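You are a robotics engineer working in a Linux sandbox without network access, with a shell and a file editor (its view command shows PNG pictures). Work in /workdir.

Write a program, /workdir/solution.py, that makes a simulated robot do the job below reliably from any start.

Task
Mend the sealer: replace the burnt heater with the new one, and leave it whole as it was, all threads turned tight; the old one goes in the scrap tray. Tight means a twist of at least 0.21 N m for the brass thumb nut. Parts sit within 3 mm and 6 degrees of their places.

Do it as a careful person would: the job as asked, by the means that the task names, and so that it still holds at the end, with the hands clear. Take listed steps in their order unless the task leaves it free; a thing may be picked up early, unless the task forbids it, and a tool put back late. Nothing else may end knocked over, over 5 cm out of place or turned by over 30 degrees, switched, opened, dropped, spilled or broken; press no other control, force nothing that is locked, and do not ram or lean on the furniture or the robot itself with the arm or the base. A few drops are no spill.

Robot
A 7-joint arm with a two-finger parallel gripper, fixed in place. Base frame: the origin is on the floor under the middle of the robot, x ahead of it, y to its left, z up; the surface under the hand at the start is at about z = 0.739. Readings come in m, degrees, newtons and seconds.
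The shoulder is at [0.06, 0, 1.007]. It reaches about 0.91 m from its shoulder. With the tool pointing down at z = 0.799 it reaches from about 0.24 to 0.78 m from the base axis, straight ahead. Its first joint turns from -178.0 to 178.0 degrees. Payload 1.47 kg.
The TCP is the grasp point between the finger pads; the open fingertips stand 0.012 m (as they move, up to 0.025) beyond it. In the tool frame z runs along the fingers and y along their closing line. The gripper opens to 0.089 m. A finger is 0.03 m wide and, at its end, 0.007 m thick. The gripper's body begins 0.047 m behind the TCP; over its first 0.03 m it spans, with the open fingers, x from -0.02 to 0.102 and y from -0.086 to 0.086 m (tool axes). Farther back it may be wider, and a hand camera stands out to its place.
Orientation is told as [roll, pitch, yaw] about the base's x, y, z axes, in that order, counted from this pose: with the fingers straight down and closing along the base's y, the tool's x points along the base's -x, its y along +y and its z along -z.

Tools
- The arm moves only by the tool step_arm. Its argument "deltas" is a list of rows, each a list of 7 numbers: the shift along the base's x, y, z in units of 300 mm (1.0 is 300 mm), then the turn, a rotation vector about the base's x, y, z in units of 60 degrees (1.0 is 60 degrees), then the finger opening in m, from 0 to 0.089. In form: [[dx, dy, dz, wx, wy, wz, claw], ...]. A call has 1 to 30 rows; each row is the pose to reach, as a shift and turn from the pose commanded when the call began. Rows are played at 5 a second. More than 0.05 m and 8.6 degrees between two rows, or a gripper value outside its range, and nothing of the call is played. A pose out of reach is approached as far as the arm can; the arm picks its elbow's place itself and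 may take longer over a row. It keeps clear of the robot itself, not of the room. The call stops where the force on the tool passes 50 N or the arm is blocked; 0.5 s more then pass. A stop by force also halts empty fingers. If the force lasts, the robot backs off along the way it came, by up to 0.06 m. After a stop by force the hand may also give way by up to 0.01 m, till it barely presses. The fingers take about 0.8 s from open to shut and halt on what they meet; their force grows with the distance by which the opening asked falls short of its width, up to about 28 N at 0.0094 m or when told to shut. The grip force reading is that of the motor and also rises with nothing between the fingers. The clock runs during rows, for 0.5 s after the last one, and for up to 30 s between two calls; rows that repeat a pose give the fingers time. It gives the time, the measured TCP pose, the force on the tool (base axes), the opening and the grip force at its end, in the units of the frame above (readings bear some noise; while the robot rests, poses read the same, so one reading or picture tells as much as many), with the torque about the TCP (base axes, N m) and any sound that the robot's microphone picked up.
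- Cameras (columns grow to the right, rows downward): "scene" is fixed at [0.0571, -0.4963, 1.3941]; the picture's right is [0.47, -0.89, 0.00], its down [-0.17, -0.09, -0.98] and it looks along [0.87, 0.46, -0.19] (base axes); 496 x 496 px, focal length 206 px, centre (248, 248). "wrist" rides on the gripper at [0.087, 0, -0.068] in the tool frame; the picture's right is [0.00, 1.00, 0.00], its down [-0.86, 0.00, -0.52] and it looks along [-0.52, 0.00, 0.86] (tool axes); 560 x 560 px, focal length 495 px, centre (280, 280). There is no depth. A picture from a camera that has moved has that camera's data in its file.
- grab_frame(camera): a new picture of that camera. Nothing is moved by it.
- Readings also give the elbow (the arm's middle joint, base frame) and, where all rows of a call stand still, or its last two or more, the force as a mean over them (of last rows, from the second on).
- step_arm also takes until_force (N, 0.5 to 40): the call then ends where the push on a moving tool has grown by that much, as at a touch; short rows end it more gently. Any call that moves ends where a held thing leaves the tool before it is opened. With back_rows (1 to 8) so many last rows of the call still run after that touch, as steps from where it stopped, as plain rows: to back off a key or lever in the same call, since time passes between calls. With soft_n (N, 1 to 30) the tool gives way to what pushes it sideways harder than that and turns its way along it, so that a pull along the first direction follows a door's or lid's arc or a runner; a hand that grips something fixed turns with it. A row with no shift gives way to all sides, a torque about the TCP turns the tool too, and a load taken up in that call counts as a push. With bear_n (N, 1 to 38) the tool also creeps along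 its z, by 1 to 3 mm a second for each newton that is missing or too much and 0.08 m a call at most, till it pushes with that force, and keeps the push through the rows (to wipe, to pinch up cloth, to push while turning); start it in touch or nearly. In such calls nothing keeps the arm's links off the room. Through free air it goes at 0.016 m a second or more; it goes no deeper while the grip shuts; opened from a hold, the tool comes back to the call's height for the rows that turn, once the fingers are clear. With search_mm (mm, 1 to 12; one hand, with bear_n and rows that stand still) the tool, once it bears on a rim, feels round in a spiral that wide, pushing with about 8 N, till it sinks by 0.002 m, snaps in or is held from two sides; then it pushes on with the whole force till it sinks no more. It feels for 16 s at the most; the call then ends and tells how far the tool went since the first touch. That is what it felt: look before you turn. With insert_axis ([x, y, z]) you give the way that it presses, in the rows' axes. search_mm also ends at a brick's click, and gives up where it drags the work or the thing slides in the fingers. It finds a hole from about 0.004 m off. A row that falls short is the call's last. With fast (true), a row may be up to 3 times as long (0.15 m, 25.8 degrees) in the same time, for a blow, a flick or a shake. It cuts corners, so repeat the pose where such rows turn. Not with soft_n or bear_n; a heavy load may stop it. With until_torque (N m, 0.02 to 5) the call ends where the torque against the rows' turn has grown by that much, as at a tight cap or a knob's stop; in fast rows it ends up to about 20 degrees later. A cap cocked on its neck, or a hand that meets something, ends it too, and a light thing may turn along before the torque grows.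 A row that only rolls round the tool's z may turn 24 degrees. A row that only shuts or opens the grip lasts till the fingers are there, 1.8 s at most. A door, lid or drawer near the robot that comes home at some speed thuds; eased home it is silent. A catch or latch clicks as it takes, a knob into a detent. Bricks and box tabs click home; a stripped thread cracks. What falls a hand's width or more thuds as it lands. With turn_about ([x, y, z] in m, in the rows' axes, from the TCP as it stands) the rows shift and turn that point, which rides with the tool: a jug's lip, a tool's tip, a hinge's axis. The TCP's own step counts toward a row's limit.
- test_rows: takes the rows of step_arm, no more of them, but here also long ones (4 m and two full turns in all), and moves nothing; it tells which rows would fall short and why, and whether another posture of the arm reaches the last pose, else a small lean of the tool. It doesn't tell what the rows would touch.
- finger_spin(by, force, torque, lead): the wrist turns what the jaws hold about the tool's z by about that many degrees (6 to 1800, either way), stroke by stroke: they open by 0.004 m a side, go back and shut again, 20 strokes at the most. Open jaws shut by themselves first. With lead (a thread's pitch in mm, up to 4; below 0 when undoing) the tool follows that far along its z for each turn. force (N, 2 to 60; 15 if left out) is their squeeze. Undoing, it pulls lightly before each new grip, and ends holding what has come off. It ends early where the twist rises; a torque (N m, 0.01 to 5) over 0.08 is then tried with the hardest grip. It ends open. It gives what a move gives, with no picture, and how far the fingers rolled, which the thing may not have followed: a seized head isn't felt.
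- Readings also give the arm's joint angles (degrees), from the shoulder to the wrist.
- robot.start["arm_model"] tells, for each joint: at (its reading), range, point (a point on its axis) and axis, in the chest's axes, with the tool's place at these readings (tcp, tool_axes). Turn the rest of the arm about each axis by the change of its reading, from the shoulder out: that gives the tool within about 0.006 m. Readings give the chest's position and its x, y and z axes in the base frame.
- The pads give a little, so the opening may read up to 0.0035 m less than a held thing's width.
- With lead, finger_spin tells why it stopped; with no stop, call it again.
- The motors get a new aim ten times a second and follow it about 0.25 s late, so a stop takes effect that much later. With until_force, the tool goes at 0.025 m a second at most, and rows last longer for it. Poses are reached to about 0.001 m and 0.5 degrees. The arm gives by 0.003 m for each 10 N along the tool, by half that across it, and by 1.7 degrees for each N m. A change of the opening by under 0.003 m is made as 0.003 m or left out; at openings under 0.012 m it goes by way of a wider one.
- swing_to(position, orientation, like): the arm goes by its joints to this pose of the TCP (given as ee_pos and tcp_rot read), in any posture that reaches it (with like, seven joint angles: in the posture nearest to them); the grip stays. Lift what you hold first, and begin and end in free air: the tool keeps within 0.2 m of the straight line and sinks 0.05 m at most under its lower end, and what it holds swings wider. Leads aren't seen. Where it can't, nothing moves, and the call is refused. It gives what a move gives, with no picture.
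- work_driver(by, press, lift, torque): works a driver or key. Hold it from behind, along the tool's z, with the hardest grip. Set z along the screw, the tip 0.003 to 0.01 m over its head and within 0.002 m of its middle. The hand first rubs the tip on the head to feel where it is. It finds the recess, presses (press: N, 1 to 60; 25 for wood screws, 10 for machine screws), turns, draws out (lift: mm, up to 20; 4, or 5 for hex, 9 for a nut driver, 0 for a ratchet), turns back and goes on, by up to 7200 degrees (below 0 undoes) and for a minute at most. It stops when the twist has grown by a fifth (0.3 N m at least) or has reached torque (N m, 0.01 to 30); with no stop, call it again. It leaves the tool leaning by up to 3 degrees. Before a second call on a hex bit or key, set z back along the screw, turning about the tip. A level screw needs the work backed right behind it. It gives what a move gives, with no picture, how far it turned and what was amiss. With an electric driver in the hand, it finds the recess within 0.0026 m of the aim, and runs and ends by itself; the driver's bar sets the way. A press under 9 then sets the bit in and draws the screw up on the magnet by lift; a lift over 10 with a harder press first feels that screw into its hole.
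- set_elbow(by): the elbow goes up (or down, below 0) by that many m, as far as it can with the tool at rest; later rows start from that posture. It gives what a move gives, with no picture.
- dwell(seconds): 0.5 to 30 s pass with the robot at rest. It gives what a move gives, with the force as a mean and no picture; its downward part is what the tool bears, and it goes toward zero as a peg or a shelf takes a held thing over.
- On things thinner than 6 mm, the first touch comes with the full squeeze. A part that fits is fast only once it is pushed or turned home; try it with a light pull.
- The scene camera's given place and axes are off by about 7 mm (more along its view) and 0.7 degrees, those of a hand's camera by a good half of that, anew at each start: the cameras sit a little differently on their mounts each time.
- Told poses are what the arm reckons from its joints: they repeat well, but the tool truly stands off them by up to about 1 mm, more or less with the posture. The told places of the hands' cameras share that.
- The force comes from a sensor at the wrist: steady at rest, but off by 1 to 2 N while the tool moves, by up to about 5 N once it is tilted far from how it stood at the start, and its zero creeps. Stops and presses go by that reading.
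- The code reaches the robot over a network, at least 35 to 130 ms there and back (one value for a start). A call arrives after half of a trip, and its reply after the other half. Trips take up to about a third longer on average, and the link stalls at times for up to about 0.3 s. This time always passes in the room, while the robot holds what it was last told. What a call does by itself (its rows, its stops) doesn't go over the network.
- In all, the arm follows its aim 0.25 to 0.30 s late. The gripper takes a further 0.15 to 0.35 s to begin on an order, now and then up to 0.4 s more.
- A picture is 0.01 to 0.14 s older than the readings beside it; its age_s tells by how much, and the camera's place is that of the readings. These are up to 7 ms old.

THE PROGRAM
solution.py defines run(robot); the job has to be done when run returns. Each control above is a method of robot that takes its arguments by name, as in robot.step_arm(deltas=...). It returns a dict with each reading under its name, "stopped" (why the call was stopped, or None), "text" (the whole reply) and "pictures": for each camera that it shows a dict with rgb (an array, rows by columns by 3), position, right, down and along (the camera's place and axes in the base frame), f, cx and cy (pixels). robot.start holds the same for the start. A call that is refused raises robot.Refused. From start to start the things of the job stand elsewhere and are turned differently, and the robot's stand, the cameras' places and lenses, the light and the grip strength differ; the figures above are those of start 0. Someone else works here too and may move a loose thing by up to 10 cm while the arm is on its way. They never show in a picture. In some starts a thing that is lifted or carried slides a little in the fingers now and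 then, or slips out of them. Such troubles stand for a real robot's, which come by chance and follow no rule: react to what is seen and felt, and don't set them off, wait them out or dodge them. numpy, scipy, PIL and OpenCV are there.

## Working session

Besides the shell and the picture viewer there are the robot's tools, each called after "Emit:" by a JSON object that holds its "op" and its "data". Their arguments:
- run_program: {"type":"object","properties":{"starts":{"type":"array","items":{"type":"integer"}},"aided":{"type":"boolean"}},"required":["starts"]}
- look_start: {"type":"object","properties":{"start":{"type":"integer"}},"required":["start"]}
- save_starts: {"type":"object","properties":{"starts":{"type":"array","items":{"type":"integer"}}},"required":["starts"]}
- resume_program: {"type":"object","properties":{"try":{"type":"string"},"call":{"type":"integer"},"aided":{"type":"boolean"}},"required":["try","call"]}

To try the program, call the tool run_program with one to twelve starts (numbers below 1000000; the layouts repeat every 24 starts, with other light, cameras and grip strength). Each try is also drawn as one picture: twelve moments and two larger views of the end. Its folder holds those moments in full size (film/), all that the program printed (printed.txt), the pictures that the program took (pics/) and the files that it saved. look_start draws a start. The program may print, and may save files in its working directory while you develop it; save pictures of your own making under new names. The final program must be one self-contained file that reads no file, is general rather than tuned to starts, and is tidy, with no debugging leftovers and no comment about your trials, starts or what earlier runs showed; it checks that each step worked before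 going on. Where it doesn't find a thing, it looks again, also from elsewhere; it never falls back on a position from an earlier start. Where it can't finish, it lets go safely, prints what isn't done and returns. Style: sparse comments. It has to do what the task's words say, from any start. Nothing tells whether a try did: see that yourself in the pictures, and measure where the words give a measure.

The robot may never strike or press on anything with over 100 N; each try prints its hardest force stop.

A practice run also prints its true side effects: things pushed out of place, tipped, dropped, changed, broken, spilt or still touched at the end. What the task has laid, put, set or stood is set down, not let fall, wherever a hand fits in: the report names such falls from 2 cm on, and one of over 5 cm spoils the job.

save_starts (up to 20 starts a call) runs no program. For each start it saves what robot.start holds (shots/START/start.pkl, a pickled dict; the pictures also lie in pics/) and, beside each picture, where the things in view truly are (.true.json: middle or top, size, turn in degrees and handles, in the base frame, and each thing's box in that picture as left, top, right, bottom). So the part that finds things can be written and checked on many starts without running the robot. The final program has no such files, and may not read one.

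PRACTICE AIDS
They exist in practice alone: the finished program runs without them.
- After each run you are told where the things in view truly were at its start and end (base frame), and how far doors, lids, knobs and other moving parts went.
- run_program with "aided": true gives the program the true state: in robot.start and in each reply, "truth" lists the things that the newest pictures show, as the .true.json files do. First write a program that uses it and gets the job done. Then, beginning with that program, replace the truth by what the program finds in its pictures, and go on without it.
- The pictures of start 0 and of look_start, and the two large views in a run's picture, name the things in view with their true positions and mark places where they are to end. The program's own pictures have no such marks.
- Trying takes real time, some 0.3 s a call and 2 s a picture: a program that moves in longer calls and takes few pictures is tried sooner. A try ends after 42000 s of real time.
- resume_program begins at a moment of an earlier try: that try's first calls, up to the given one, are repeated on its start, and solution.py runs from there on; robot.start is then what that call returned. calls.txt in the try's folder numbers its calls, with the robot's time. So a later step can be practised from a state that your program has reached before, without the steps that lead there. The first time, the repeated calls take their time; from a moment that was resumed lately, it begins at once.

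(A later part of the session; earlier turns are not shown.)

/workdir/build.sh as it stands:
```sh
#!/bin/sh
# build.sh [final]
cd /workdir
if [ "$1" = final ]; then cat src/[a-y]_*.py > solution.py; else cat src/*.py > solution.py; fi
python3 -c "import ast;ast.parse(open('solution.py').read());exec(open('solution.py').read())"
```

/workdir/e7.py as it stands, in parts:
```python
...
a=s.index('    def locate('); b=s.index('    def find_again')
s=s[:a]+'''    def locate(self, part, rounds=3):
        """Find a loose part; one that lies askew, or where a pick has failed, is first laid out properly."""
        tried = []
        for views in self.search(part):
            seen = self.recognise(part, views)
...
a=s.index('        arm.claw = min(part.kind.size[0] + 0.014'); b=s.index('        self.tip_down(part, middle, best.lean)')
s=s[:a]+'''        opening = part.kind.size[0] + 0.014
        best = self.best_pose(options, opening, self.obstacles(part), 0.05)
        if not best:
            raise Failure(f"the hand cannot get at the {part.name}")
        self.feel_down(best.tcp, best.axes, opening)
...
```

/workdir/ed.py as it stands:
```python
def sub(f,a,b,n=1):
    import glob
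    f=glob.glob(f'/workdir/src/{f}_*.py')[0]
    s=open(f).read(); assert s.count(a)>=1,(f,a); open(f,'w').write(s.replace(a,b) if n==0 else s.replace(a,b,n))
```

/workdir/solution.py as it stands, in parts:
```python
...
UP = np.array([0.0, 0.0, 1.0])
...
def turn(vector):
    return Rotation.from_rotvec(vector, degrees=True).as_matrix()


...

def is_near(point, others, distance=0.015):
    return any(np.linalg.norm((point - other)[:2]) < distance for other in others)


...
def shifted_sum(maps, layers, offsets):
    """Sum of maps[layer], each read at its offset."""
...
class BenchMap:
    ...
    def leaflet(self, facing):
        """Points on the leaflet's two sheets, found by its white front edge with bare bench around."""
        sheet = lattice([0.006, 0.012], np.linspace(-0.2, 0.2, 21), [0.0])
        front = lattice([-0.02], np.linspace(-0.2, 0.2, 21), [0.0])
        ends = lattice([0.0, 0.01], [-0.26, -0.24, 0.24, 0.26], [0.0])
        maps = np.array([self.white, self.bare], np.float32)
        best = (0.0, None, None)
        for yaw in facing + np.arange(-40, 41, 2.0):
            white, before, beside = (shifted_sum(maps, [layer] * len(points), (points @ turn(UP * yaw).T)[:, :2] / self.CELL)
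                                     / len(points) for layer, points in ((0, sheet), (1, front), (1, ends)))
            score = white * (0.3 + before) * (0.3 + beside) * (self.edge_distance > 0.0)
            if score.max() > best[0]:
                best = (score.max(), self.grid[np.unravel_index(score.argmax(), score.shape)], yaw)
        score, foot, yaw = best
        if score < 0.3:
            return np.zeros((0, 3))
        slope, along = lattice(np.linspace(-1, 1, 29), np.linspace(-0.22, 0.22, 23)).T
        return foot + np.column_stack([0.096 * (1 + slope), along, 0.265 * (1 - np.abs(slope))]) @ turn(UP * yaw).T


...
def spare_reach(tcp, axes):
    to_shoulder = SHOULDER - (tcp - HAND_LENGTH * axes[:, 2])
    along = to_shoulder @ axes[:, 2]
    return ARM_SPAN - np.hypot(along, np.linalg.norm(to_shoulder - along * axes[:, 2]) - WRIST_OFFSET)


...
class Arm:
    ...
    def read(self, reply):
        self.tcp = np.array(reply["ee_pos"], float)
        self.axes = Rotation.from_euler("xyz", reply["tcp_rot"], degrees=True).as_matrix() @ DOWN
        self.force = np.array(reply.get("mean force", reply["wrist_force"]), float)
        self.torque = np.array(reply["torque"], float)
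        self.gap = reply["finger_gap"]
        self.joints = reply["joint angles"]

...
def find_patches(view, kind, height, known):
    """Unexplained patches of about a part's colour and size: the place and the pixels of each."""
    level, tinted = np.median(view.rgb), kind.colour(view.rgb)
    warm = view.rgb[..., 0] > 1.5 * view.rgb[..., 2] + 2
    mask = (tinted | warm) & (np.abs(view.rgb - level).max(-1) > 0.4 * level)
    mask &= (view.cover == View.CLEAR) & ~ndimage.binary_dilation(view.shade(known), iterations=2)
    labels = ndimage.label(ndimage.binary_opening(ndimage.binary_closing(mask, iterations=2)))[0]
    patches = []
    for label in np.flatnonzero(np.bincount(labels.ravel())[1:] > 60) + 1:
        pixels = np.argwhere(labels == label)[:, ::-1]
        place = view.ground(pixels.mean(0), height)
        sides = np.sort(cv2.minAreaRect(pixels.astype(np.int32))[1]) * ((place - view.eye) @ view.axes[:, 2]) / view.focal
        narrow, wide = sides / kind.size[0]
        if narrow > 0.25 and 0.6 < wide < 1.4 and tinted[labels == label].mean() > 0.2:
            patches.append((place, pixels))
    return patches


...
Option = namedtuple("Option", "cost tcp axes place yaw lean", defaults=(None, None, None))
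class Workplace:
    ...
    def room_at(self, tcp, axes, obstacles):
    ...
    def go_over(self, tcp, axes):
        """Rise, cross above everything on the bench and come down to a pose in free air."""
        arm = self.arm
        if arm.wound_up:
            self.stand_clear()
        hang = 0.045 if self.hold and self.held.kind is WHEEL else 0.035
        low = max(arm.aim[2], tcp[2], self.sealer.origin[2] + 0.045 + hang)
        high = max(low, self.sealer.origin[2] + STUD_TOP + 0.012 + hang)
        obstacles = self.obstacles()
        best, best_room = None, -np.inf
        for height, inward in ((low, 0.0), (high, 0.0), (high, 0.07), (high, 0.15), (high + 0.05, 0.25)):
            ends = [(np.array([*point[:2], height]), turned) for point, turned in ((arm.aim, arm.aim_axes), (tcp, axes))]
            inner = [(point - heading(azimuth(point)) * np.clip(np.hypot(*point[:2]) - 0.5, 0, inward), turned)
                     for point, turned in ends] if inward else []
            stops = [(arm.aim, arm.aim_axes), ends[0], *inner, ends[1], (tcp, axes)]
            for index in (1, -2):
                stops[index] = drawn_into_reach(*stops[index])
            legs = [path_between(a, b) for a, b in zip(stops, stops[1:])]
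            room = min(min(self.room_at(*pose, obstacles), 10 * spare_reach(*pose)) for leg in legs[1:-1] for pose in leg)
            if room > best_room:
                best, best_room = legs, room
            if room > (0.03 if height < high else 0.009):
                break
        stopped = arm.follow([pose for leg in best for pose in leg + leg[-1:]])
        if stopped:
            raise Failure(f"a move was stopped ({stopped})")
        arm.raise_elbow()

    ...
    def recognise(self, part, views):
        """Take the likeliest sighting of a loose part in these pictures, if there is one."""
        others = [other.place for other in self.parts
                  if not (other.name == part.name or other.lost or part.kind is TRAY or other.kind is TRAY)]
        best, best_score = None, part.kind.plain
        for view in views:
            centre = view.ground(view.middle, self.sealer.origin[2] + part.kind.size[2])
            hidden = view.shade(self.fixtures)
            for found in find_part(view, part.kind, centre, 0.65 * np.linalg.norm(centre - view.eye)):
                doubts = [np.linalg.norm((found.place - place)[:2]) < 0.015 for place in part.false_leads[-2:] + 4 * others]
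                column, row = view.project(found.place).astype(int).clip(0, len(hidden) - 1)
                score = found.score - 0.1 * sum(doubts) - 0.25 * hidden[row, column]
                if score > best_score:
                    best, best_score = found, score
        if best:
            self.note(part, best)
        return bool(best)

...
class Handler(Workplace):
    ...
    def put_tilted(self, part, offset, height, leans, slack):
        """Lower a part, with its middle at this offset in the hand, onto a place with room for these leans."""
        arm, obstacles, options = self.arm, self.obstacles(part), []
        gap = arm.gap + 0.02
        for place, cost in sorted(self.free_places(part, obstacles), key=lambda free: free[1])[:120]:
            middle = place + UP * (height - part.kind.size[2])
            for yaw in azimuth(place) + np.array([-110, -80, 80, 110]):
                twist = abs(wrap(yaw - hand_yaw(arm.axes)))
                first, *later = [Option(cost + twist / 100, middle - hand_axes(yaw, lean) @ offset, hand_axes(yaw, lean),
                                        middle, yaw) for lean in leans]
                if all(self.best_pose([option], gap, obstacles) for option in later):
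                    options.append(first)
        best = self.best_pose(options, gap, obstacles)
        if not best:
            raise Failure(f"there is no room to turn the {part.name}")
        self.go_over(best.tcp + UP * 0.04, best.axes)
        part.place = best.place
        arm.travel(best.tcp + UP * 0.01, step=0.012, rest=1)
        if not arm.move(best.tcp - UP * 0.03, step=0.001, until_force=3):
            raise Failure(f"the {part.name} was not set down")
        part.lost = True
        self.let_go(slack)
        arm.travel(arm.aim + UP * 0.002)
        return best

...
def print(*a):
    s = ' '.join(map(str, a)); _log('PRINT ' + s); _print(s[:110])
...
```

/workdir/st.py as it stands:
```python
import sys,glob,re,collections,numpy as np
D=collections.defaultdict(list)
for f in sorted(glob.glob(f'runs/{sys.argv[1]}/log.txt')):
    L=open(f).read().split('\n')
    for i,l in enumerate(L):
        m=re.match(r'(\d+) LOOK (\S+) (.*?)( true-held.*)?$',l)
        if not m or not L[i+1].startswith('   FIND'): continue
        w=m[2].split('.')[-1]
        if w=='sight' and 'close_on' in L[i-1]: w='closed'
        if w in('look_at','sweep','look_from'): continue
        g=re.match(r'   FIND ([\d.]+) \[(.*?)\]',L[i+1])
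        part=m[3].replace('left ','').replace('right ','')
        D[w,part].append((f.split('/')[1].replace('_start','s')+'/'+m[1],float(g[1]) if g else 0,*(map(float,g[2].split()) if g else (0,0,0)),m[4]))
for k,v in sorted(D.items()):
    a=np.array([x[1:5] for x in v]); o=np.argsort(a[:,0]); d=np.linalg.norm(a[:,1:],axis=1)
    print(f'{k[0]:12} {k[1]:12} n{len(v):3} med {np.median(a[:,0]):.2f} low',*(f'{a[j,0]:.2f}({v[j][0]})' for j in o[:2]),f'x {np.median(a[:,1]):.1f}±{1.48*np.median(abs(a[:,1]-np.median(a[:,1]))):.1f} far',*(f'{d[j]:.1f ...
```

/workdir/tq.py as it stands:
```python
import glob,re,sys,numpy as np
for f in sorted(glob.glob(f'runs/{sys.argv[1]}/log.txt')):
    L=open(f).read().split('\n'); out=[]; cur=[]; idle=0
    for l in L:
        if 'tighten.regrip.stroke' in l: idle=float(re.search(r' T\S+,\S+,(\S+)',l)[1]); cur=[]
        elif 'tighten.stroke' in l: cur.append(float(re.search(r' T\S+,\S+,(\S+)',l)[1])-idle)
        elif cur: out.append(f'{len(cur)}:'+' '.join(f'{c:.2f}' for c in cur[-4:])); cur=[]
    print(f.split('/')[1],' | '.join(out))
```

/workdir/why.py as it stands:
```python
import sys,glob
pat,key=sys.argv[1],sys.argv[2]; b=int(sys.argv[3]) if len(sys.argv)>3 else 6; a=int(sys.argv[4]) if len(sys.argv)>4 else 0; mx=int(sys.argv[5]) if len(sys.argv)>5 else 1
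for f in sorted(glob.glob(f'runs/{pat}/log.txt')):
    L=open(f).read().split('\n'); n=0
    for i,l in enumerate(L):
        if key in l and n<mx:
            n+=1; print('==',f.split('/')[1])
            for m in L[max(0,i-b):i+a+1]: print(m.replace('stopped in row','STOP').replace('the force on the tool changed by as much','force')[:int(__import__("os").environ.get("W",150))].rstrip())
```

```bash
cd /workdir && python3 - <<'E'
from ed import sub
sub('b','''            white, before, beside = (shifted_sum(maps, [layer] * len(points), (points @ turn(UP * yaw).T)[:, :2] / self.CELL)
                                     / len(points) for layer, points in ((0, sheet), (1, front), (1, ends)))
''','''            to_cells = turn(UP * yaw).T[:, :2] / self.CELL
            white, before, beside = (shifted_sum(maps, [layer] * len(points), points @ to_cells) / len(points)
                                     for layer, points in ((0, sheet), (1, front), (1, ends)))
''')
sub('d','''        sides = np.sort(cv2.minAreaRect(pixels.astype(np.int32))[1]) * ((place - view.eye) @ view.axes[:, 2]) / view.focal
        narrow, wide = sides / kind.size[0]
''','''        scale = (place - view.eye) @ view.axes[:, 2] / view.focal / kind.size[0]
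        narrow, wide = np.sort(cv2.minAreaRect(pixels.astype(np.int32))[1]) * scale
''')
sub('e','''            ends = [(np.array([*point[:2], height]), turned) for point, turned in ((arm.aim, arm.aim_axes), (tcp, axes))]
''','''            ends = [(at_height(arm.aim, height), arm.aim_axes), (at_height(tcp, height), axes)]
''')
sub('e','''            room = min(min(self.room_at(*pose, obstacles), 10 * spare_reach(*pose)) for leg in legs[1:-1] for pose in leg)
''','''            room = min(min(self.room_at(*pose, obstacles), 10 * spare_reach(*pose))
                       for leg in legs[1:-1] for pose in leg)
''')
sub('e','''                doubts = [np.linalg.norm((found.place - place)[:2]) < 0.015 for place in part.false_leads[-2:] + 4 * others]
''','''                doubts = sum(is_near(found.place, [place]) for place in part.false_leads[-2:])
''')
sub('e','found.score - 0.1 * sum(doubts) - 0.25 * hidden[row, column]','found.score - 0.1 * doubts - 0.4 * is_near(found.place, others) - 0.25 * hidden[row, column]')
sub('f','''                first, *later = [Option(cost + twist / 100, middle - hand_axes(yaw, lean) @ offset, hand_axes(yaw, lean),
                                        middle, yaw) for lean in leans]
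''','''                first, *later = [Option(cost + twist / 100, middle - axes @ offset, axes, middle, yaw)
                                 for axes in (hand_axes(yaw, lean) for lean in leans)]
''')
sub('a','''def is_near(''','''def at_height(point, height):
    return np.array([point[0], point[1], height])


def is_near(''')
import re,glob
for f in glob.glob('src/[a-y]_*.py'):
    s=open(f).read()
    # np.array([*X[:2], EXPR]) -> at_height(X, EXPR)
    out='';i=0
    for m in re.finditer(r'np\.array\(\[\*([\w.]+)\[:2\], ',s):
        j=m.end(); depth=1
        while depth:
            depth+= s[j] in '[('; depth-= s[j] in '])'; j+=1
        assert s[j]==')'
        out+=s[i:m.start()]+f'at_height({m[1]}, {s[m.end():j-1]})'; i=j+1
    open(f,'w').write(out+s[i:])
E
grep -n at_height src/*.py | cut -c1-170; awk 'length>120{print FILENAME": "FNR": "length}' src/[a-y]*.py; ./build.sh final && python3 - <<'E'
import ast,re
s=open('/workdir/solution.py').read(); t=ast.parse(s)
names=set()
for n in ast.walk(t):
    if isinstance(n,(ast.FunctionDef,ast.ClassDef)): names.add(n.name)
    if isinstance(n,ast.Name) and isinstance(n.ctx,ast.Store): names.add(n.id)
    if isinstance(n,ast.Attribute) and isinstance(n.ctx,ast.Store): names.add(n.attr)
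    if isinstance(n,ast.alias): names.add(n.asname or n.name)
print([n for n in names if len(re.findall(r'\b'+n+r'\b',s))<2])
for f in ast.walk(t):
    if isinstance(f,ast.FunctionDef):
        st={n.id for n in ast.walk(f) if isinstance(n,ast.Name) and isinstance(n.ctx,ast.Store)}|{a.arg for a in f.args.args}
        ld={n.id for n in ast.walk(f) if isinstance(n,ast.Name) and isinstance(n.ctx,ast.Load)}
        if st-ld-{'_','self'}: print(f.name,st-ld-{'_','self'})
E
./build.sh
```

```text
src/a_head.py:47:def at_height(point, height):
src/e_place.py:76:            ends = [(at_height(arm.aim, height), arm.aim_axes), (at_height(tcp, height), axes)]
src/e_place.py:99:        arm.move(*drawn_into_reach(at_height(arm.aim, tcp[2]), arm.aim_axes))
src/e_place.py:181:            below = at_height(part.place, self.sealer.origin[2])
src/f_hand.py:28:        arm.travel(*drawn_into_reach(at_height(arm.aim, top), arm.aim_axes), step=0.015, rest=1)
src/f_hand.py:40:        tcp = at_height(part.seat, self.sealer.origin[2] + ABOVE_SEALER + 0.007)
src/f_hand.py:110:        top = at_height(arm.aim, arm.tcp[2] + rise)
src/f_hand.py:204:        part.place = at_height(middle, self.sealer.origin[2] + part.kind.size[2])
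src/f_hand.py:296:            arm.move(at_height(arm.aim, tcp[2] - 0.005), step=0.0012, until_force=force)
src/f_hand.py:304:        arm.move(at_height(arm.aim, clear[2]), step=0.003, until_force=25)
src/f_hand.py:335:        place = at_height(nut.seat, nut.place[2])
src/g_job.py:141:            arm.move(*drawn_into_reach(at_height(arm.aim, top), arm.aim_axes), step=0.015)
src/g_job.py:166:                arm.move(at_height(arm.aim, self.sealer.origin[2]), step=0.004, until_force=4)
['run']
```

Emit:
{"op": "run_program", "data": {"starts": [96,97,98,99,100,102,103,104,105,107,110,112]}}

```text
start 96: the program ran to its end; ended at 1094 s after 495 calls; force stops 0; side effects: none; picture: runs/021_start96/film.png
truly, at the start (base frame, m): heater middle [0.598, -0.412, 0.741], turned -92.0 degrees; knurled fin wheel middle [0.438, -0.527, 0.816], turned -122.0 degrees; knurled fin wheel middle [0.402, -0.585, 0.816], turned -122.0 degrees; bearing bridge middle [0.42, -0.556, 0.847], turned -122.0 degrees; brass thumb nut middle [0.473, -0.471, 0.86], turned -122.0 degrees; brass thumb nut middle [0.367, -0.641, 0.86], turned -122.0 degrees; scrap tray top [0.771, -0.35, 0.734], turned -122.0 degrees
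truly, at the end (base frame, m): knurled fin wheel middle [0.439, -0.527, 0.816], turned -122.0 degrees; knurled fin wheel middle [0.402, -0.585, 0.816], turned -122.0 degrees; bearing bridge middle [0.42, -0.555, 0.847], turned -122.0 degrees; brass thumb nut middle [0.473, -0.471, 0.86], turned -85.0 degrees; brass thumb nut middle [0.367, -0.641, 0.86], turned -53.0 degrees; burnt heater middle [0.77, -0.349, 0.745], turned -43.0 degrees; scrap tray top [0.771, -0.35, 0.734], turned -122.0 degrees
The sealer is mended.

start 97: the program ran to its end; ended at 888 s after 481 calls; force stops 0; side effects: none; picture: runs/021_start97/film.png
truly, at the start (base frame, m): insulating washer middle [0.44, -0.472, 0.784], turned -131.0 degrees; insulating washer middle [0.394, -0.524, 0.784], turned -131.0 degrees; heater middle [0.363, -0.384, 0.75], turned -130.0 degrees; heater middle [0.394, -0.524, 0.8], turned -131.0 degrees; knurled fin wheel middle [0.44, -0.472, 0.824], turned -131.0 degrees; knurled fin wheel middle [0.394, -0.524, 0.824], turned -131.0 degrees; bronze wheel collar middle [0.44, -0.472, 0.844], turned -131.0 degrees; bronze wheel collar middle [0.394, -0.524, 0.844], turned -131.0 degrees; bearing bridge middle [0.417, -0.498, 0.856], turned -131.0 degrees; brass thumb nut middle [0.483, -0.423, 0.868], turned -131.0 degrees; brass thumb nut middle [0.351, -0.573, 0.868], turned -131.0 degrees; burnt heater middle [0.44, -0.472, 0.8], turned -131.0 degrees; scrap tray top [0.798, -0.354, 0.743], turned -131.0 degrees
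truly, at the end (base frame, m): knurled fin wheel middle [0.44, -0.472, 0.824], turned -131.0 degrees; knurled fin wheel middle [0.394, -0.524, 0.824], turned -131.0 degrees; bearing bridge middle [0.418, -0.497, 0.856], turned -131.0 degrees; brass thumb nut middle [0.483, -0.423, 0.868], turned -105.0 degrees; brass thumb nut middle [0.351, -0.573, 0.868], turned -103.0 degrees; burnt heater middle [0.798, -0.354, 0.754], turned -57.0 degrees; scrap tray top [0.798, -0.354, 0.743], turned -131.0 degrees
The sealer is mended.

start 98: the program ran to its end; ended at 995 s after 507 calls; force stops 0; side effects: none; picture: runs/021_start98/film.png
truly, at the start (base frame, m): insulating washer middle [0.644, 0.323, 0.782], turned -41.0 degrees; heater middle [0.297, 0.494, 0.748], turned -172.0 degrees; heater middle [0.644, 0.323, 0.798], turned -41.0 degrees; knurled fin wheel middle [0.592, 0.368, 0.823], turned -41.0 degrees; knurled fin wheel middle [0.644, 0.323, 0.823], turned -41.0 degrees; bronze wheel collar middle [0.644, 0.323, 0.842], turned -41.0 degrees; bearing bridge middle [0.618, 0.346, 0.854], turned -41.0 degrees; brass thumb nut middle [0.542, 0.411, 0.867], turned -41.0 degrees; brass thumb nut middle [0.694, 0.281, 0.867], turned -41.0 degrees; scrap tray top [0.469, 0.725, 0.741], turned -41.0 degrees
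truly, at the end (base frame, m): knurled fin wheel middle [0.592, 0.368, 0.823], turned -41.0 degrees; knurled fin wheel middle [0.644, 0.323, 0.823], turned -41.0 degrees; bearing bridge middle [0.617, 0.346, 0.854], turned -41.0 degrees; brass thumb nut middle [0.542, 0.411, 0.867], turned -7.0 degrees; brass thumb nut middle [0.694, 0.281, 0.867], turned -11.0 degrees; burnt heater middle [0.466, 0.72, 0.752], turned 29.0 degrees; scrap tray top [0.469, 0.725, 0.741], turned -41.0 degrees
Trying again: the wheel slid in the fingers
The sealer is mended.

start 99: the program ran to its end; ended at 964 s after 504 calls; force stops 0; side effects: none; picture: runs/021_start99/film.png
truly, at the start (base frame, m): insulating washer middle [0.671, -0.126, 0.793], turned -89.0 degrees; insulating washer middle [0.672, -0.195, 0.793], turned -89.0 degrees; heater middle [0.607, 0.042, 0.759], turned 150.0 degrees; heater middle [0.672, -0.194, 0.809], turned -89.0 degrees; knurled fin wheel middle [0.671, -0.126, 0.834], turned -89.0 degrees; knurled fin wheel middle [0.672, -0.195, 0.834], turned -89.0 degrees; bronze wheel collar middle [0.671, -0.126, 0.853], turned -89.0 degrees; bearing bridge middle [0.671, -0.16, 0.865], turned -89.0 degrees; brass thumb nut middle [0.67, -0.06, 0.878], turned -89.0 degrees; brass thumb nut middle [0.672, -0.26, 0.878], turned -89.0 degrees; burnt heater middle [0.671, -0.125, 0.809], turned -89.0 degrees; scrap tray top [0.858, 0.202, 0.752], turned -89.0 degrees
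truly, at the end (base frame, m): insulating washer middle [0.671, -0.126, 0.793], turned -89.0 degrees; insulating washer middle [0.672, -0.195, 0.793], turned -89.0 degrees; heater middle [0.671, -0.125, 0.809], turned 165.0 degrees; heater middle [0.672, -0.194, 0.809], turned -89.0 degrees; knurled fin wheel middle [0.671, -0.126, 0.834], turned -89.0 degrees; knurled fin wheel middle [0.672, -0.195, 0.834], turned -89.0 degrees; bronze wheel collar middle [0.672, -0.195, 0.853], turned -89.0 degrees; bearing bridge middle [0.672, -0.159, 0.865], turned -89.0 degrees; brass thumb nut middle [0.67, -0.06, 0.878], turned -54.0 degrees; brass thumb nut middle [0.672, -0.26, 0.878], turned -60.0 degrees; burnt heater middle [0.857, 0.202, 0.763], turned -29.0 degrees; scrap tray top [0.858, 0.202, 0.752], turned -89.0 degrees
Trying again: the bridge slid in the fingers
The sealer is mended.

start 100: the program ran to its end; ended at 928 s after 482 calls; force stops 0; side effects: none; picture: runs/021_start100/film.png
truly, at the start (base frame, m): insulating washer middle [0.646, -0.144, 0.785], turned -86.0 degrees; insulating washer middle [0.651, -0.213, 0.785], turned -86.0 degrees; heater middle [0.515, 0.101, 0.751], turned 56.0 degrees; heater middle [0.651, -0.213, 0.801], turned -86.0 degrees; knurled fin wheel middle [0.646, -0.144, 0.825], turned -86.0 degrees; knurled fin wheel middle [0.651, -0.213, 0.825], turned -86.0 degrees; bronze wheel collar middle [0.646, -0.144, 0.845], turned -86.0 degrees; bearing bridge middle [0.648, -0.179, 0.857], turned -86.0 degrees; brass thumb nut middle [0.641, -0.079, 0.869], turned -86.0 degrees; burnt heater middle [0.646, -0.144, 0.801], turned -86.0 degrees; scrap tray top [0.81, 0.195, 0.744],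 turned -86.0 degrees
truly, at the end (base frame, m): knurled fin wheel middle [0.646, -0.144, 0.825], turned -88.0 degrees; knurled fin wheel middle [0.651, -0.213, 0.825], turned -86.0 degrees; bearing bridge middle [0.648, -0.179, 0.857], turned -86.0 degrees; brass thumb nut middle [0.641, -0.079, 0.869], turned -46.0 degrees; burnt heater middle [0.806, 0.195, 0.755], turned -6.0 degrees; scrap tray top [0.81, 0.195, 0.744], turned -86.0 degrees
The sealer is mended.

start 102: the program ran to its end; ended at 963 s after 491 calls; force stops 0; side effects: none; picture: runs/021_start102/film.png
truly, at the start (base frame, m): insulating washer middle [0.65, -0.224, 0.778], turned -91.0 degrees; insulating washer middle [0.649, -0.293, 0.778], turned -91.0 degrees; heater middle [0.712, -0.06, 0.744], turned -22.0 degrees; heater middle [0.649, -0.293, 0.794], turned -91.0 degrees; knurled fin wheel middle [0.65, -0.224, 0.818], turned -91.0 degrees; knurled fin wheel middle [0.649, -0.293, 0.818], turned -91.0 degrees; bronze wheel collar middle [0.65, -0.224, 0.838], turned -91.0 degrees; bronze wheel collar middle [0.649, -0.293, 0.838], turned -91.0 degrees; bearing bridge middle [0.649, -0.258, 0.85], turned -91.0 degrees; brass thumb nut middle [0.651, -0.158, 0.862], turned -91.0 degrees; brass thumb nut middle [0.648, -0.358, 0.862], turned -91.0 degrees; burnt heater middle [0.65, -0.224, 0.794], turned -91.0 degrees
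truly, at the end (base frame, m): insulating washer middle [0.649, -0.224, 0.778], turned -91.0 degrees; insulating washer middle [0.649, -0.293, 0.778], turned -91.0 degrees; heater middle [0.65, -0.223, 0.794], turned -37.0 degrees; heater middle [0.649, -0.293, 0.794], turned -91.0 degrees; knurled fin wheel middle [0.65, -0.224, 0.818], turned -91.0 degrees; knurled fin wheel middle [0.649, -0.293, 0.818], turned -91.0 degrees; bearing bridge middle [0.65, -0.258, 0.85], turned -91.0 degrees; brass thumb nut middle [0.651, -0.158, 0.862], turned -57.0 degrees; brass thumb nut middle [0.648, -0.358, 0.862], turned -68.0 degrees
Trying again: the bridge was not gripped
The sealer is mended.

start 103: the program ran to its end; ended at 913 s after 487 calls; force stops 0; side effects: none; picture: runs/021_start103/film.png
truly, at the start (base frame, m): insulating washer middle [0.665, 0.225, 0.794], turned -54.0 degrees; insulating washer middle [0.705, 0.169, 0.794], turned -54.0 degrees; heater middle [0.503, 0.439, 0.76], turned 42.0 degrees; heater middle [0.705, 0.169, 0.81], turned -54.0 degrees; knurled fin wheel middle [0.665, 0.225, 0.835], turned -54.0 degrees; knurled fin wheel middle [0.705, 0.169, 0.835], turned -54.0 degrees; bearing bridge middle [0.685, 0.197, 0.866], turned -54.0 degrees; brass thumb nut middle [0.626, 0.278, 0.879], turned -54.0 degrees; brass thumb nut middle [0.744, 0.116, 0.879], turned -54.0 degrees; burnt heater middle [0.664, 0.225, 0.81], turned -54.0 degrees; scrap tray top [0.625, 0.6, 0.753], turned -54.0 degrees
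truly, at the end (base frame, m): knurled fin wheel middle [0.664, 0.225, 0.835], turned -54.0 degrees; knurled fin wheel middle [0.705, 0.169, 0.835], turned -54.0 degrees; bearing bridge middle [0.685, 0.197, 0.866], turned -54.0 degrees; brass thumb nut middle [0.626, 0.278, 0.879], turned -18.0 degrees; brass thumb nut middle [0.744, 0.116, 0.879], turned -27.0 degrees; burnt heater middle [0.625, 0.599, 0.764], turned 51.0 degrees; scrap tray top [0.625, 0.6, 0.753], turned -54.0 degrees
The sealer is mended.

start 104: the program ran to its end; ended at 924 s after 490 calls; force stops 0; side effects: none; picture: runs/021_start104/film.png
truly, at the start (base frame, m): heater middle [0.238, -0.472, 0.745], turned 96.0 degrees; knurled fin wheel middle [0.264, -0.597, 0.82], turned -143.0 degrees; knurled fin wheel middle [0.209, -0.639, 0.82], turned -143.0 degrees; bearing bridge middle [0.236, -0.618, 0.851], turned -143.0 degrees; brass thumb nut middle [0.316, -0.557, 0.864], turned -143.0 degrees; brass thumb nut middle [0.157, -0.679, 0.864], turned -143.0 degrees; scrap tray top [0.638, -0.551, 0.738], turned -143.0 degrees
truly, at the end (base frame, m): knurled fin wheel middle [0.264, -0.597, 0.82], turned -143.0 degrees; knurled fin wheel middle [0.209, -0.639, 0.82], turned -143.0 degrees; bearing bridge middle [0.237, -0.617, 0.851], turned -143.0 degrees; brass thumb nut middle [0.316, -0.557, 0.864], turned -106.0 degrees; brass thumb nut middle [0.157, -0.679, 0.864], turned -118.0 degrees; burnt heater middle [0.638, -0.549, 0.749], turned -63.0 degrees; scrap tray top [0.638, -0.551, 0.738], turned -143.0 degrees
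Trying again: the right thumb nut is not where it was
The sealer is mended.

start 105: the program ran to its end; ended at 1069 s after 525 calls; force stops 0; side effects: none; picture: runs/021_start105/film.png
truly, at the start (base frame, m): heater middle [0.543, -0.339, 0.755], turned -94.0 degrees; knurled fin wheel middle [0.452, -0.517, 0.829], turned -125.0 degrees; knurled fin wheel middle [0.412, -0.573, 0.829], turned -125.0 degrees; bearing bridge middle [0.432, -0.545, 0.861], turned -125.0 degrees; brass thumb nut middle [0.49, -0.464, 0.873], turned -125.0 degrees; brass thumb nut middle [0.374, -0.627, 0.873], turned -125.0 degrees; scrap tray top [0.795, -0.361, 0.748], turned -125.0 degrees
truly, at the end (base frame, m): knurled fin wheel middle [0.452, -0.517, 0.829], turned -125.0 degrees; knurled fin wheel middle [0.412, -0.573, 0.829], turned -125.0 degrees; bearing bridge middle [0.432, -0.545, 0.861], turned -125.0 degrees; brass thumb nut middle [0.49, -0.464, 0.873], turned -88.0 degrees; brass thumb nut middle [0.374, -0.627, 0.873], turned -61.0 degrees; burnt heater middle [0.795, -0.361, 0.759], turned -36.0 degrees; scrap tray top [0.795, -0.361, 0.748], turned -125.0 degrees
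The sealer is mended.

start 107: the program ran to its end; ended at 924 s after 492 calls; force stops 0; side effects: none; picture: runs/021_start107/film.png
truly, at the start (base frame, m): insulating washer middle [0.551, 0.387, 0.794], turned -42.0 degrees; insulating washer middle [0.602, 0.341, 0.794], turned -42.0 degrees; heater middle [0.537, 0.222, 0.76], turned 35.0 degrees; heater middle [0.602, 0.341, 0.81], turned -42.0 degrees; knurled fin wheel middle [0.551, 0.387, 0.834], turned -42.0 degrees; knurled fin wheel middle [0.602, 0.341, 0.834], turned -42.0 degrees; bronze wheel collar middle [0.551, 0.387, 0.854], turned -42.0 degrees; bronze wheel collar middle [0.602, 0.341, 0.854], turned -42.0 degrees; bearing bridge middle [0.577, 0.364, 0.866], turned -42.0 degrees; brass thumb nut middle [0.503, 0.431, 0.878], turned -42.0 degrees; brass thumb nut middle [0.651, 0.297, 0.878], turned -42.0 degrees; burnt heater middle [0.551, 0.387, 0.81], turned -42.0 degrees; scrap tray top [0.36, 0.497, 0.753], turned -100.0 degrees; scrap tray middle [0.36, 0.497, 0.764], turned -100.0 degrees
truly, at the end (base frame, m): knurled fin wheel middle [0.551, 0.387, 0.834], turned -42.0 degrees; knurled fin wheel middle [0.602, 0.341, 0.834], turned -42.0 degrees; bearing bridge middle [0.577, 0.365, 0.866], turned -42.0 degrees; brass thumb nut middle [0.503, 0.431, 0.878], turned -16.0 degrees; brass thumb nut middle [0.651, 0.297, 0.878], turned -10.0 degrees; burnt heater middle [0.359, 0.498, 0.764], turned -43.0 degrees; scrap tray top [0.36, 0.497, 0.753], turned -100.0 degrees
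Trying again: a move was stopped (stopped in row 4: the held thing left the tool; the commanded pose is now th
Trying again: a move was stopped (stopped in row 4: the held thing left the tool; the commanded pose is now th
The sealer is mended.

start 110: the program ran to its end; ended at 1065 s after 525 calls; force stops 0; side effects: none; picture: runs/021_start110/film.png
truly, at the start (base frame, m): insulating washer middle [0.713, 0.122, 0.787], turned -55.0 degrees; insulating washer middle [0.753, 0.065, 0.787], turned -55.0 degrees; heater middle [0.635, -0.001, 0.753], turned 98.0 degrees; heater middle [0.753, 0.065, 0.803], turned -55.0 degrees; knurled fin wheel middle [0.713, 0.122, 0.827], turned -55.0 degrees; knurled fin wheel middle [0.753, 0.065, 0.827], turned -55.0 degrees; bronze wheel collar middle [0.713, 0.122, 0.847], turned -55.0 degrees; bronze wheel collar middle [0.753, 0.065, 0.847], turned -55.0 degrees; bearing bridge middle [0.733, 0.093, 0.859], turned -55.0 degrees; brass thumb nut middle [0.676, 0.175, 0.871], turned -55.0 degrees; brass thumb nut middle [0.79, 0.011, 0.871], turned -55.0 degrees; burnt heater middle [0.713, 0.122, 0.803], turned -55.0 degrees; scrap tray top [0.551, 0.288, 0.746], turned 83.0 degrees; scrap tray middle [0.551, 0.288, 0.757], turned 83.0 degrees
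truly, at the end (base frame, m): insulating washer middle [0.713, 0.122, 0.787], turned -55.0 degrees; insulating washer middle [0.753, 0.065, 0.787], turned -55.0 degrees; heater middle [0.714, 0.122, 0.803], turned 143.0 degrees; heater middle [0.753, 0.065, 0.803], turned -55.0 degrees; knurled fin wheel middle [0.713, 0.121, 0.827], turned -55.0 degrees; knurled fin wheel middle [0.753, 0.065, 0.827], turned -55.0 degrees; bearing bridge middle [0.733, 0.094, 0.859], turned -55.0 degrees; brass thumb nut middle [0.676, 0.175, 0.871], turned -19.0 degrees; brass thumb nut middle [0.79, 0.011, 0.871], turned -38.0 degrees; burnt heater middle [0.554, 0.288, 0.757], turned -37.0 degrees; scrap tray top [0.551, 0.288, 0.746], turned 83.0 degrees; scrap tray middle [0.551, 0.288, 0.757], turned 83.0 degrees
The sealer is mended.

start 112: the program ran to its end; ended at 978 s after 507 calls; force stops 0; side effects: none; picture: runs/021_start112/film.png
truly, at the start (base frame, m): insulating washer middle [0.615, -0.292, 0.79], turned -104.0 degrees; insulating washer middle [0.598, -0.359, 0.79], turned -104.0 degrees; heater middle [0.708, -0.35, 0.756], turned -10.0 degrees; heater middle [0.598, -0.359, 0.806], turned -104.0 degrees; knurled fin wheel middle [0.615, -0.292, 0.83], turned -104.0 degrees; knurled fin wheel middle [0.598, -0.359, 0.83], turned -104.0 degrees; bronze wheel collar middle [0.615, -0.292, 0.85], turned -104.0 degrees; bronze wheel collar middle [0.598, -0.359, 0.85], turned -104.0 degrees; bearing bridge middle [0.606, -0.325, 0.862], turned -104.0 degrees; brass thumb nut middle [0.631, -0.228, 0.874], turned -104.0 degrees; brass thumb nut middle [0.581, -0.422, 0.874], turned -104.0 degrees; burnt heater middle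 [0.615, -0.292, 0.806], turned -104.0 degrees; scrap tray top [0.88, -0.024, 0.749], turned -104.0 degrees
truly, at the end (base frame, m): knurled fin wheel middle [0.615, -0.292, 0.83], turned -104.0 degrees; knurled fin wheel middle [0.598, -0.359, 0.83], turned -104.0 degrees; bearing bridge middle [0.606, -0.326, 0.862], turned -105.0 degrees; brass thumb nut middle [0.631, -0.228, 0.874], turned -74.0 degrees; brass thumb nut middle [0.581, -0.422, 0.874], turned -76.0 degrees; burnt heater middle [0.879, -0.024, 0.76], turned -17.0 degrees; scrap tray top [0.88, -0.024, 0.749], turned -104.0 degrees
Trying again: the wheel slid in the fingers
Trying again: the wheel was not set down
Trying again: a move was stopped (stopped in row 3: the held thing left the tool; the commanded pose is now th
The sealer is mended.
```

```bash
cd /workdir; python3 tq.py '021_*' | cut -c1-150; W=170 python3 why.py '021_start102' 'not gripped' 12 12 1;  W=170 python3 why.py '021_start112' 'not set down' 16 8 1
```

```text
021_start100 8:0.31 0.33 0.38 0.45 | 7:0.28 0.30 0.36 0.39
021_start102 8:0.23 0.31 0.34 0.41 | 7:0.29 0.32 0.35 0.40
021_start103 11:0.25 0.35 0.40 0.41 | 7:0.28 0.32 0.33 0.38
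021_start104 9:0.28 0.30 0.32 0.42 | 7:0.29 0.34 0.35 0.40
021_start105 9:0.26 0.32 0.37 0.43 | 5:0.29 0.32 0.37 0.33
021_start107 4:0.09 0.26 0.38 0.40 | 7:0.28 0.33 0.37 0.36
021_start110 6:0.25 0.30 0.35 0.39 | 9:0.29 0.34 0.39 0.37
021_start112 3:0.35 0.38 0.34 | 7:0.28 0.34 0.34 0.43
021_start96 7:0.26 0.32 0.31 0.40 | 13:0.28 0.31 0.32 0.40
021_start97 4:0.16 0.35 0.39 0.40 | 9:0.24 0.38 0.38 0.45
021_start98 14:0.20 0.40 0.42 0.41 | 6:0.24 0.30 0.36 0.39
021_start99 13:0.22 0.33 0.38 0.43 | 7:0.29 0.31 0.35 0.38
== 021_start102
297 t576 fit.check_seated.rise.travel p35.8,-0.6,178.2 r0.2,0.1,89.9 F0.6,-0.4,0.0 T-0.10,-0.06,0.00 g45.5 q-36,36,21,78,-14,68,77
298 t578 fit.check_seated.jaws p35.9,-0.6,177.9 r0.2,0.0,89.9 F0.6,-0.3,0.1 T-0.10,-0.05,0.00 g88.8 q-36,36,21,78,-14,68,77
299 LOOK fit.check_seated collar
   FIND 0.75 [-0.5  0.2  0. ] y0.0
300 t581 fit.take.pick_up.go_over p-0.1,-180.9,85.8 r-0.1,-0.2,89.0 F0.5,-0.3,0.4 T-0.09,-0.05,0.00 g88.8 q-52,16,20,125,-8,41,65
301 LOOK fit.take.pick_up.sight bridge
   FIND 0.80 [ 0.  -0.2  0. ] y89.4 | 0.25 [22.6 26.6 -0.1] y89.4
302 t583 fit.take.pick_up.reach_down.travel p0.1,-180.5,51.1 r0.0,-0.3,89.1 F0.7,-0.3,0.4 T-0.11,-0.05,0.00 g43.9 q-51,20,19,125,-11,36,66
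303 t585 fit.take.pick_up.reach_down p0.3,-180.3,26.1 r0.0,-0.3,89.1 F0.6,-0.4,0.5 T-0.10,-0.06,0.00 g43.9 q-49,24,17,125,-12,33,68
304 t587 fit.take.pick_up.close_on.jaws p0.2,-180.2,26.1 r0.0,-0.3,89.1 F0.7,-0.2,0.4 T-0.12,-0.04,0.00 g0.0 q-49,24,17,125,-12,33,68
305 t588 back_off p0.2,-180.2,26.1 r0.0,-0.3,89.1 F0.6,-0.3,0.3 T-0.11,-0.06,0.00 g0.0 q-49,24,17,125,-12,33,68
306 t591 back_off p0.2,-180.6,176.8 r0.0,-0.3,89.1 F0.6,-0.4,0.2 T-0.10,-0.06,0.00 g0.0 q-51,7,19,119,-2,55,61
PRINT Trying again: the bridge was not gripped
307 t595 fit.take_stock.find_again.locate.search.look_at.go_over p-21.9,-144.8,216.3 r-0.1,9.8,147.6 F0.8,-0.3,0.0 T-0.13,-0.04,-0.01 g88.8 q-51,5,20,117,-2,48,2
308 LOOK fit.take_stock.find_again.locate.search.look_at bridge
   FIND 0.93 [ 41.9 -50.1   7.3] y86.1 | 0.64 [74.1 10.  12.8] y86.1
309 t600 fit.take.pick_up.go_over p20.5,-113.6,85.1 r0.1,0.0,85.9 F0.6,-0.4,0.4 T-0.11,-0.07,0.00 g88.8 q-45,24,20,113,-11,45,76
310 LOOK fit.take.pick_up.sight bridge
   FIND 0.78 [0.  0.1 0. ] y86.1 | 0.46 [-18.8   0.2   0. ] y86.1
311 t602 fit.take.pick_up.reach_down.travel p20.3,-113.9,49.5 r0.1,0.0,85.8 F0.6,-0.5,0.3 T-0.11,-0.09,0.00 g43.9 q-43,28,18,114,-13,40,77
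312 t604 fit.take.pick_up.reach_down p20.0,-113.3,25.2 r0.1,0.0,85.8 F0.6,-0.7,0.6 T-0.11,-0.10,0.00 g43.9 q-42,31,16,113,-14,38,78
313 t606 fit.take.pick_up.close_on.jaws p20.0,-113.4,25.4 r0.1,0.1,85.8 F0.5,-0.8,1.3 T-0.13,-0.09,0.01 g28.1 q-42,31,17,114,-14,37,77
314 LOOK fit.take.pick_up.sight bridge
   FIND 0.50 [0.3 0.6 0. ] y86.0
315 t608 fit.take.pick_up.travel p19.9,-113.4,55.0 r0.1,0.0,85.8 F0.6,-0.3,-1.3 T-0.11,-0.06,0.00 g28.1 q-43,28,17,113,-12,41,76
== 021_start112
274 LOOK fit.take.pick_up.sight wheel
   FIND 0.68 [ 0.4  0.4 -0. ] y15.9
275 t515 fit.take.pick_up.travel p241.0,-201.2,68.5 r-0.1,0.1,75.8 F0.0,-0.3,-4.2 T-0.02,-0.04,0.00 g36.0 q-30,5,24,140,-4,35,101
276 t519 fit.slide_on.go_over p35.3,-0.7,174.3 r-0.1,0.1,75.8 F0.0,-0.2,-3.9 T-0.02,-0.04,0.00 g36.0 q-38,34,14,79,-8,68,81
277 LOOK fit.slide_on.has_slid wheel
   FIND 0.49 [4.7 0.2 0. ] y-3.7
278 t520 back_off p35.2,-0.8,174.9 r-0.1,0.1,75.8 F-0.0,-0.2,-3.9 T0.00,-0.02,0.00 g36.0 q-38,34,14,79,-8,68,81
279 t521 back_off p35.2,-0.9,174.8 r-0.1,0.1,75.8 F-0.1,-0.1,-3.9 T0.02,-0.02,0.00 g36.0 q-38,34,14,79,-8,68,81
PRINT Trying again: the wheel slid in the fingers
280 t525 fit.take_stock.lay_aside.set_down.go_over p240.5,-200.7,78.7 r-0.1,0.1,75.8 F0.0,-0.2,-4.0 T-0.02,-0.03,0.00 g36.0 q-27,3,21,140,-2,37,100
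281 LOOK fit.take_stock.lay_aside.set_down.has_slid wheel
   FIND 0.49 [ 4.6 -1.   0. ] y15.0
282 t527 fit.take_stock.lay_aside.set_down p240.2,-199.9,53.9 r-0.1,0.1,75.8 F-0.0,-0.1,-3.9 T0.00,-0.01,0.00 g36.0 q-27,7,21,140,-5,33,102
283 t528 fit.take_stock.lay_aside.set_down p240.2,-199.9,52.2 r-0.1,0.1,75.8 F-0.2,-0.0,-0.1 T0.04,-0.01,0.00 g0.0 q-27,8,20,140,-5,32,102  STOP 5: the held thing left th
284 t529 back_off p240.3,-199.8,52.2 r-0.2,0.1,75.8 F-0.2,-0.0,0.0 T0.03,-0.01,-0.01 g0.0 q-27,8,20,140,-5,32,102
285 t532 back_off p240.0,-200.4,178.1 r-0.2,0.1,75.8 F-0.0,-0.1,-0.1 T0.00,-0.01,0.00 g0.0 q-26,-8,20,133,3,55,96
PRINT Trying again: the wheel was not set down
286 t536 fit.take_stock.find_again.locate.search.look_at.go_over p249.2,-139.6,213.5 r-0.2,4.8,174.2 F0.2,-0.1,-0.1 T-0.03,-0.01,-0.01 g88.3 q-20,-2,14,122,1,55,-1
287 LOOK fit.take_stock.find_again.locate.search.look_at wheel
   FIND 0.66 [-12.9   2.8  -1.1] y14.2 | 0.45 [ -3.1 131.7  -0.7] y14.7
288 t541 fit.take.pick_up.go_over p240.7,-197.9,98.6 r0.0,0.2,74.1 F-0.1,-0.1,-0.2 T0.02,-0.01,0.00 g88.3 q-23,1,17,138,-1,41,101
289 LOOK fit.take.pick_up.sight wheel
   FIND 0.81 [ 0.2 -0.1  0. ] y13.5 | 0.26 [ 24.1 -12.3   0.1] y2.7
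290 t542 fit.take.pick_up.reach_down.travel p240.4,-198.3,63.8 r-0.1,0.2,73.6 F-0.0,-0.2,0.1 T0.00,-0.03,0.00 g51.5 q-22,6,16,140,-3,35,103
291 t544 fit.take.pick_up.reach_down p240.6,-197.9,38.3 r-0.1,0.2,73.6 F-0.2,-0.4,-0.1 T0.02,-0.05,-0.01 g51.5 q-26,10,20,140,-7,30,106
```

```bash
cd /workdir && python3 st.py '021_*' | cut -c1-135
```

```text
check_seated bridge       n 12 med 0.53 low 0.49(021s98/335) 0.49(021s99/332) x -0.2±0.3 far 0.8(021s107/329) 0.6(021s112/345)
check_seated collar       n 12 med 0.70 low 0.62(021s98/319) 0.62(021s96/303) x 0.0±0.7 far 0.9(021s100/299) 0.9(021s107/313)
check_seated new heater   n 12 med 0.57 low 0.56(021s100/268) 0.56(021s112/268) x 0.1±0.7 far 0.8(021s104/269) 0.8(021s97/269)
check_seated thumb nut    n 24 med 0.67 low 0.58(021s98/424) 0.61(021s98/505) x -0.1±0.1 far 0.6(021s100/398) 0.4(021s97/479)
check_seated wheel        n 12 med 0.58 low 0.53(021s105/306) 0.54(021s103/286) x 0.1±0.3 far 0.5(021s96/288) 0.4(021s104/285)
closed       bridge       n 14 med 0.47 low 0.36(021s99/305) 0.36(021s99/322) x 0.3±0.4 far 1.4(021s110/320) 1.4(021s103/307)
closed       burnt heater n 10 med 0.49 low 0.45(021s98/241) 0.46(021s96/244) x 0.2±0.2 far 1.0(021s100/240) 0.9(021s96/244)
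closed       collar       n 12 med 0.58 low 0.49(021s99/290) 0.56(021s100/290) x 0.2±0.2 far 1.3(021s103/292) 1.0(021s100/290)
closed       new heater   n 12 med 0.69 low 0.60(021s96/261) 0.65(021s104/258) x 0.2±0.4 far 0.7(021s103/259) 0.6(021s97/258)
closed       thumb nut    n 24 med 0.72 low 0.57(021s110/417) 0.64(021s98/341) x 0.1±0.2 far 1.2(021s99/338) 1.1(021s98/341)
closed       wheel        n 15 med 0.70 low 0.66(021s107/276) 0.67(021s107/288) x 0.1±0.4 far 1.8(021s107/276) 1.5(021s103/276)
find_again   thumb nut    n  1 med 0.39 low 0.39(021s107/187) x -6.4±0.0 far 6.4(021s107/187)
has_slid     bridge       n 26 med 0.41 low 0.31(021s103/310) 0.32(021s99/308) x 0.2±0.8 far 5.6(021s102/195) 3.3(021s96/199)
has_slid     burnt heater n 22 med 0.58 low 0.36(021s102/230) 0.41(021s112/230) x 0.1±0.4 far 7.4(021s102/230) 5.8(021s112/230)
has_slid     collar       n 24 med 0.57 low 0.45(021s99/206) 0.48(021s107/307) x -0.1±0.1 far 0.7(021s96/297) 0.6(021s99/206)
has_slid     new heater   n 12 med 0.66 low 0.62(021s98/263) 0.63(021s112/260) x -0.1±0.3 far 1.1(021s98/263) 0.5(021s99/260)
has_slid     thumb nut    n 48 med 0.72 low 0.53(021s110/212) 0.53(021s98/114) x 0.0±0.5 far 7.2(021s98/114) 1.1(021s107/199)
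has_slid     wheel        n 28 med 0.69 low 0.49(021s112/277) 0.49(021s112/281) x 0.0±0.4 far 4.7(021s112/281) 4.7(021s112/277)
sight        bridge       n 15 med 0.77 low 0.70(021s104/302) 0.70(021s99/318) x 0.2±0.3 far 1.2(021s99/318) 1.2(021s105/323)
sight        burnt heater n 10 med 0.67 low 0.56(021s98/237) 0.58(021s103/238) x 0.2±0.9 far 1.8(021s102/236) 1.4(021s112/236)
sight        collar       n 12 med 0.80 low 0.75(021s99/286) 0.76(021s104/287) x -0.4±0.4 far 1.3(021s107/300) 1.2(021s102/286)
sight        new heater   n 12 med 0.75 low 0.72(021s104/254) 0.72(021s110/268) x -0.3±0.7 far 1.6(021s107/255) 1.3(021s100/253)
sight        scrap tray   n 12 med 0.45 low 0.39(021s103/245) 0.40(021s105/265) x 0.3±0.2 far 3.2(021s110/258) 1.2(021s103/245)
sight        thumb nut    n 25 med 0.82 low 0.00(021s104/402) 0.73(021s110/413) x 0.0±0.4 far 1.7(021s107/410) 1.5(021s105/423)
sight        wheel        n 15 med 0.75 low 0.68(021s103/272) 0.72(021s105/292) x -0.2±0.3 far 1.0(021s98/273) 0.9(021s104/271)
```

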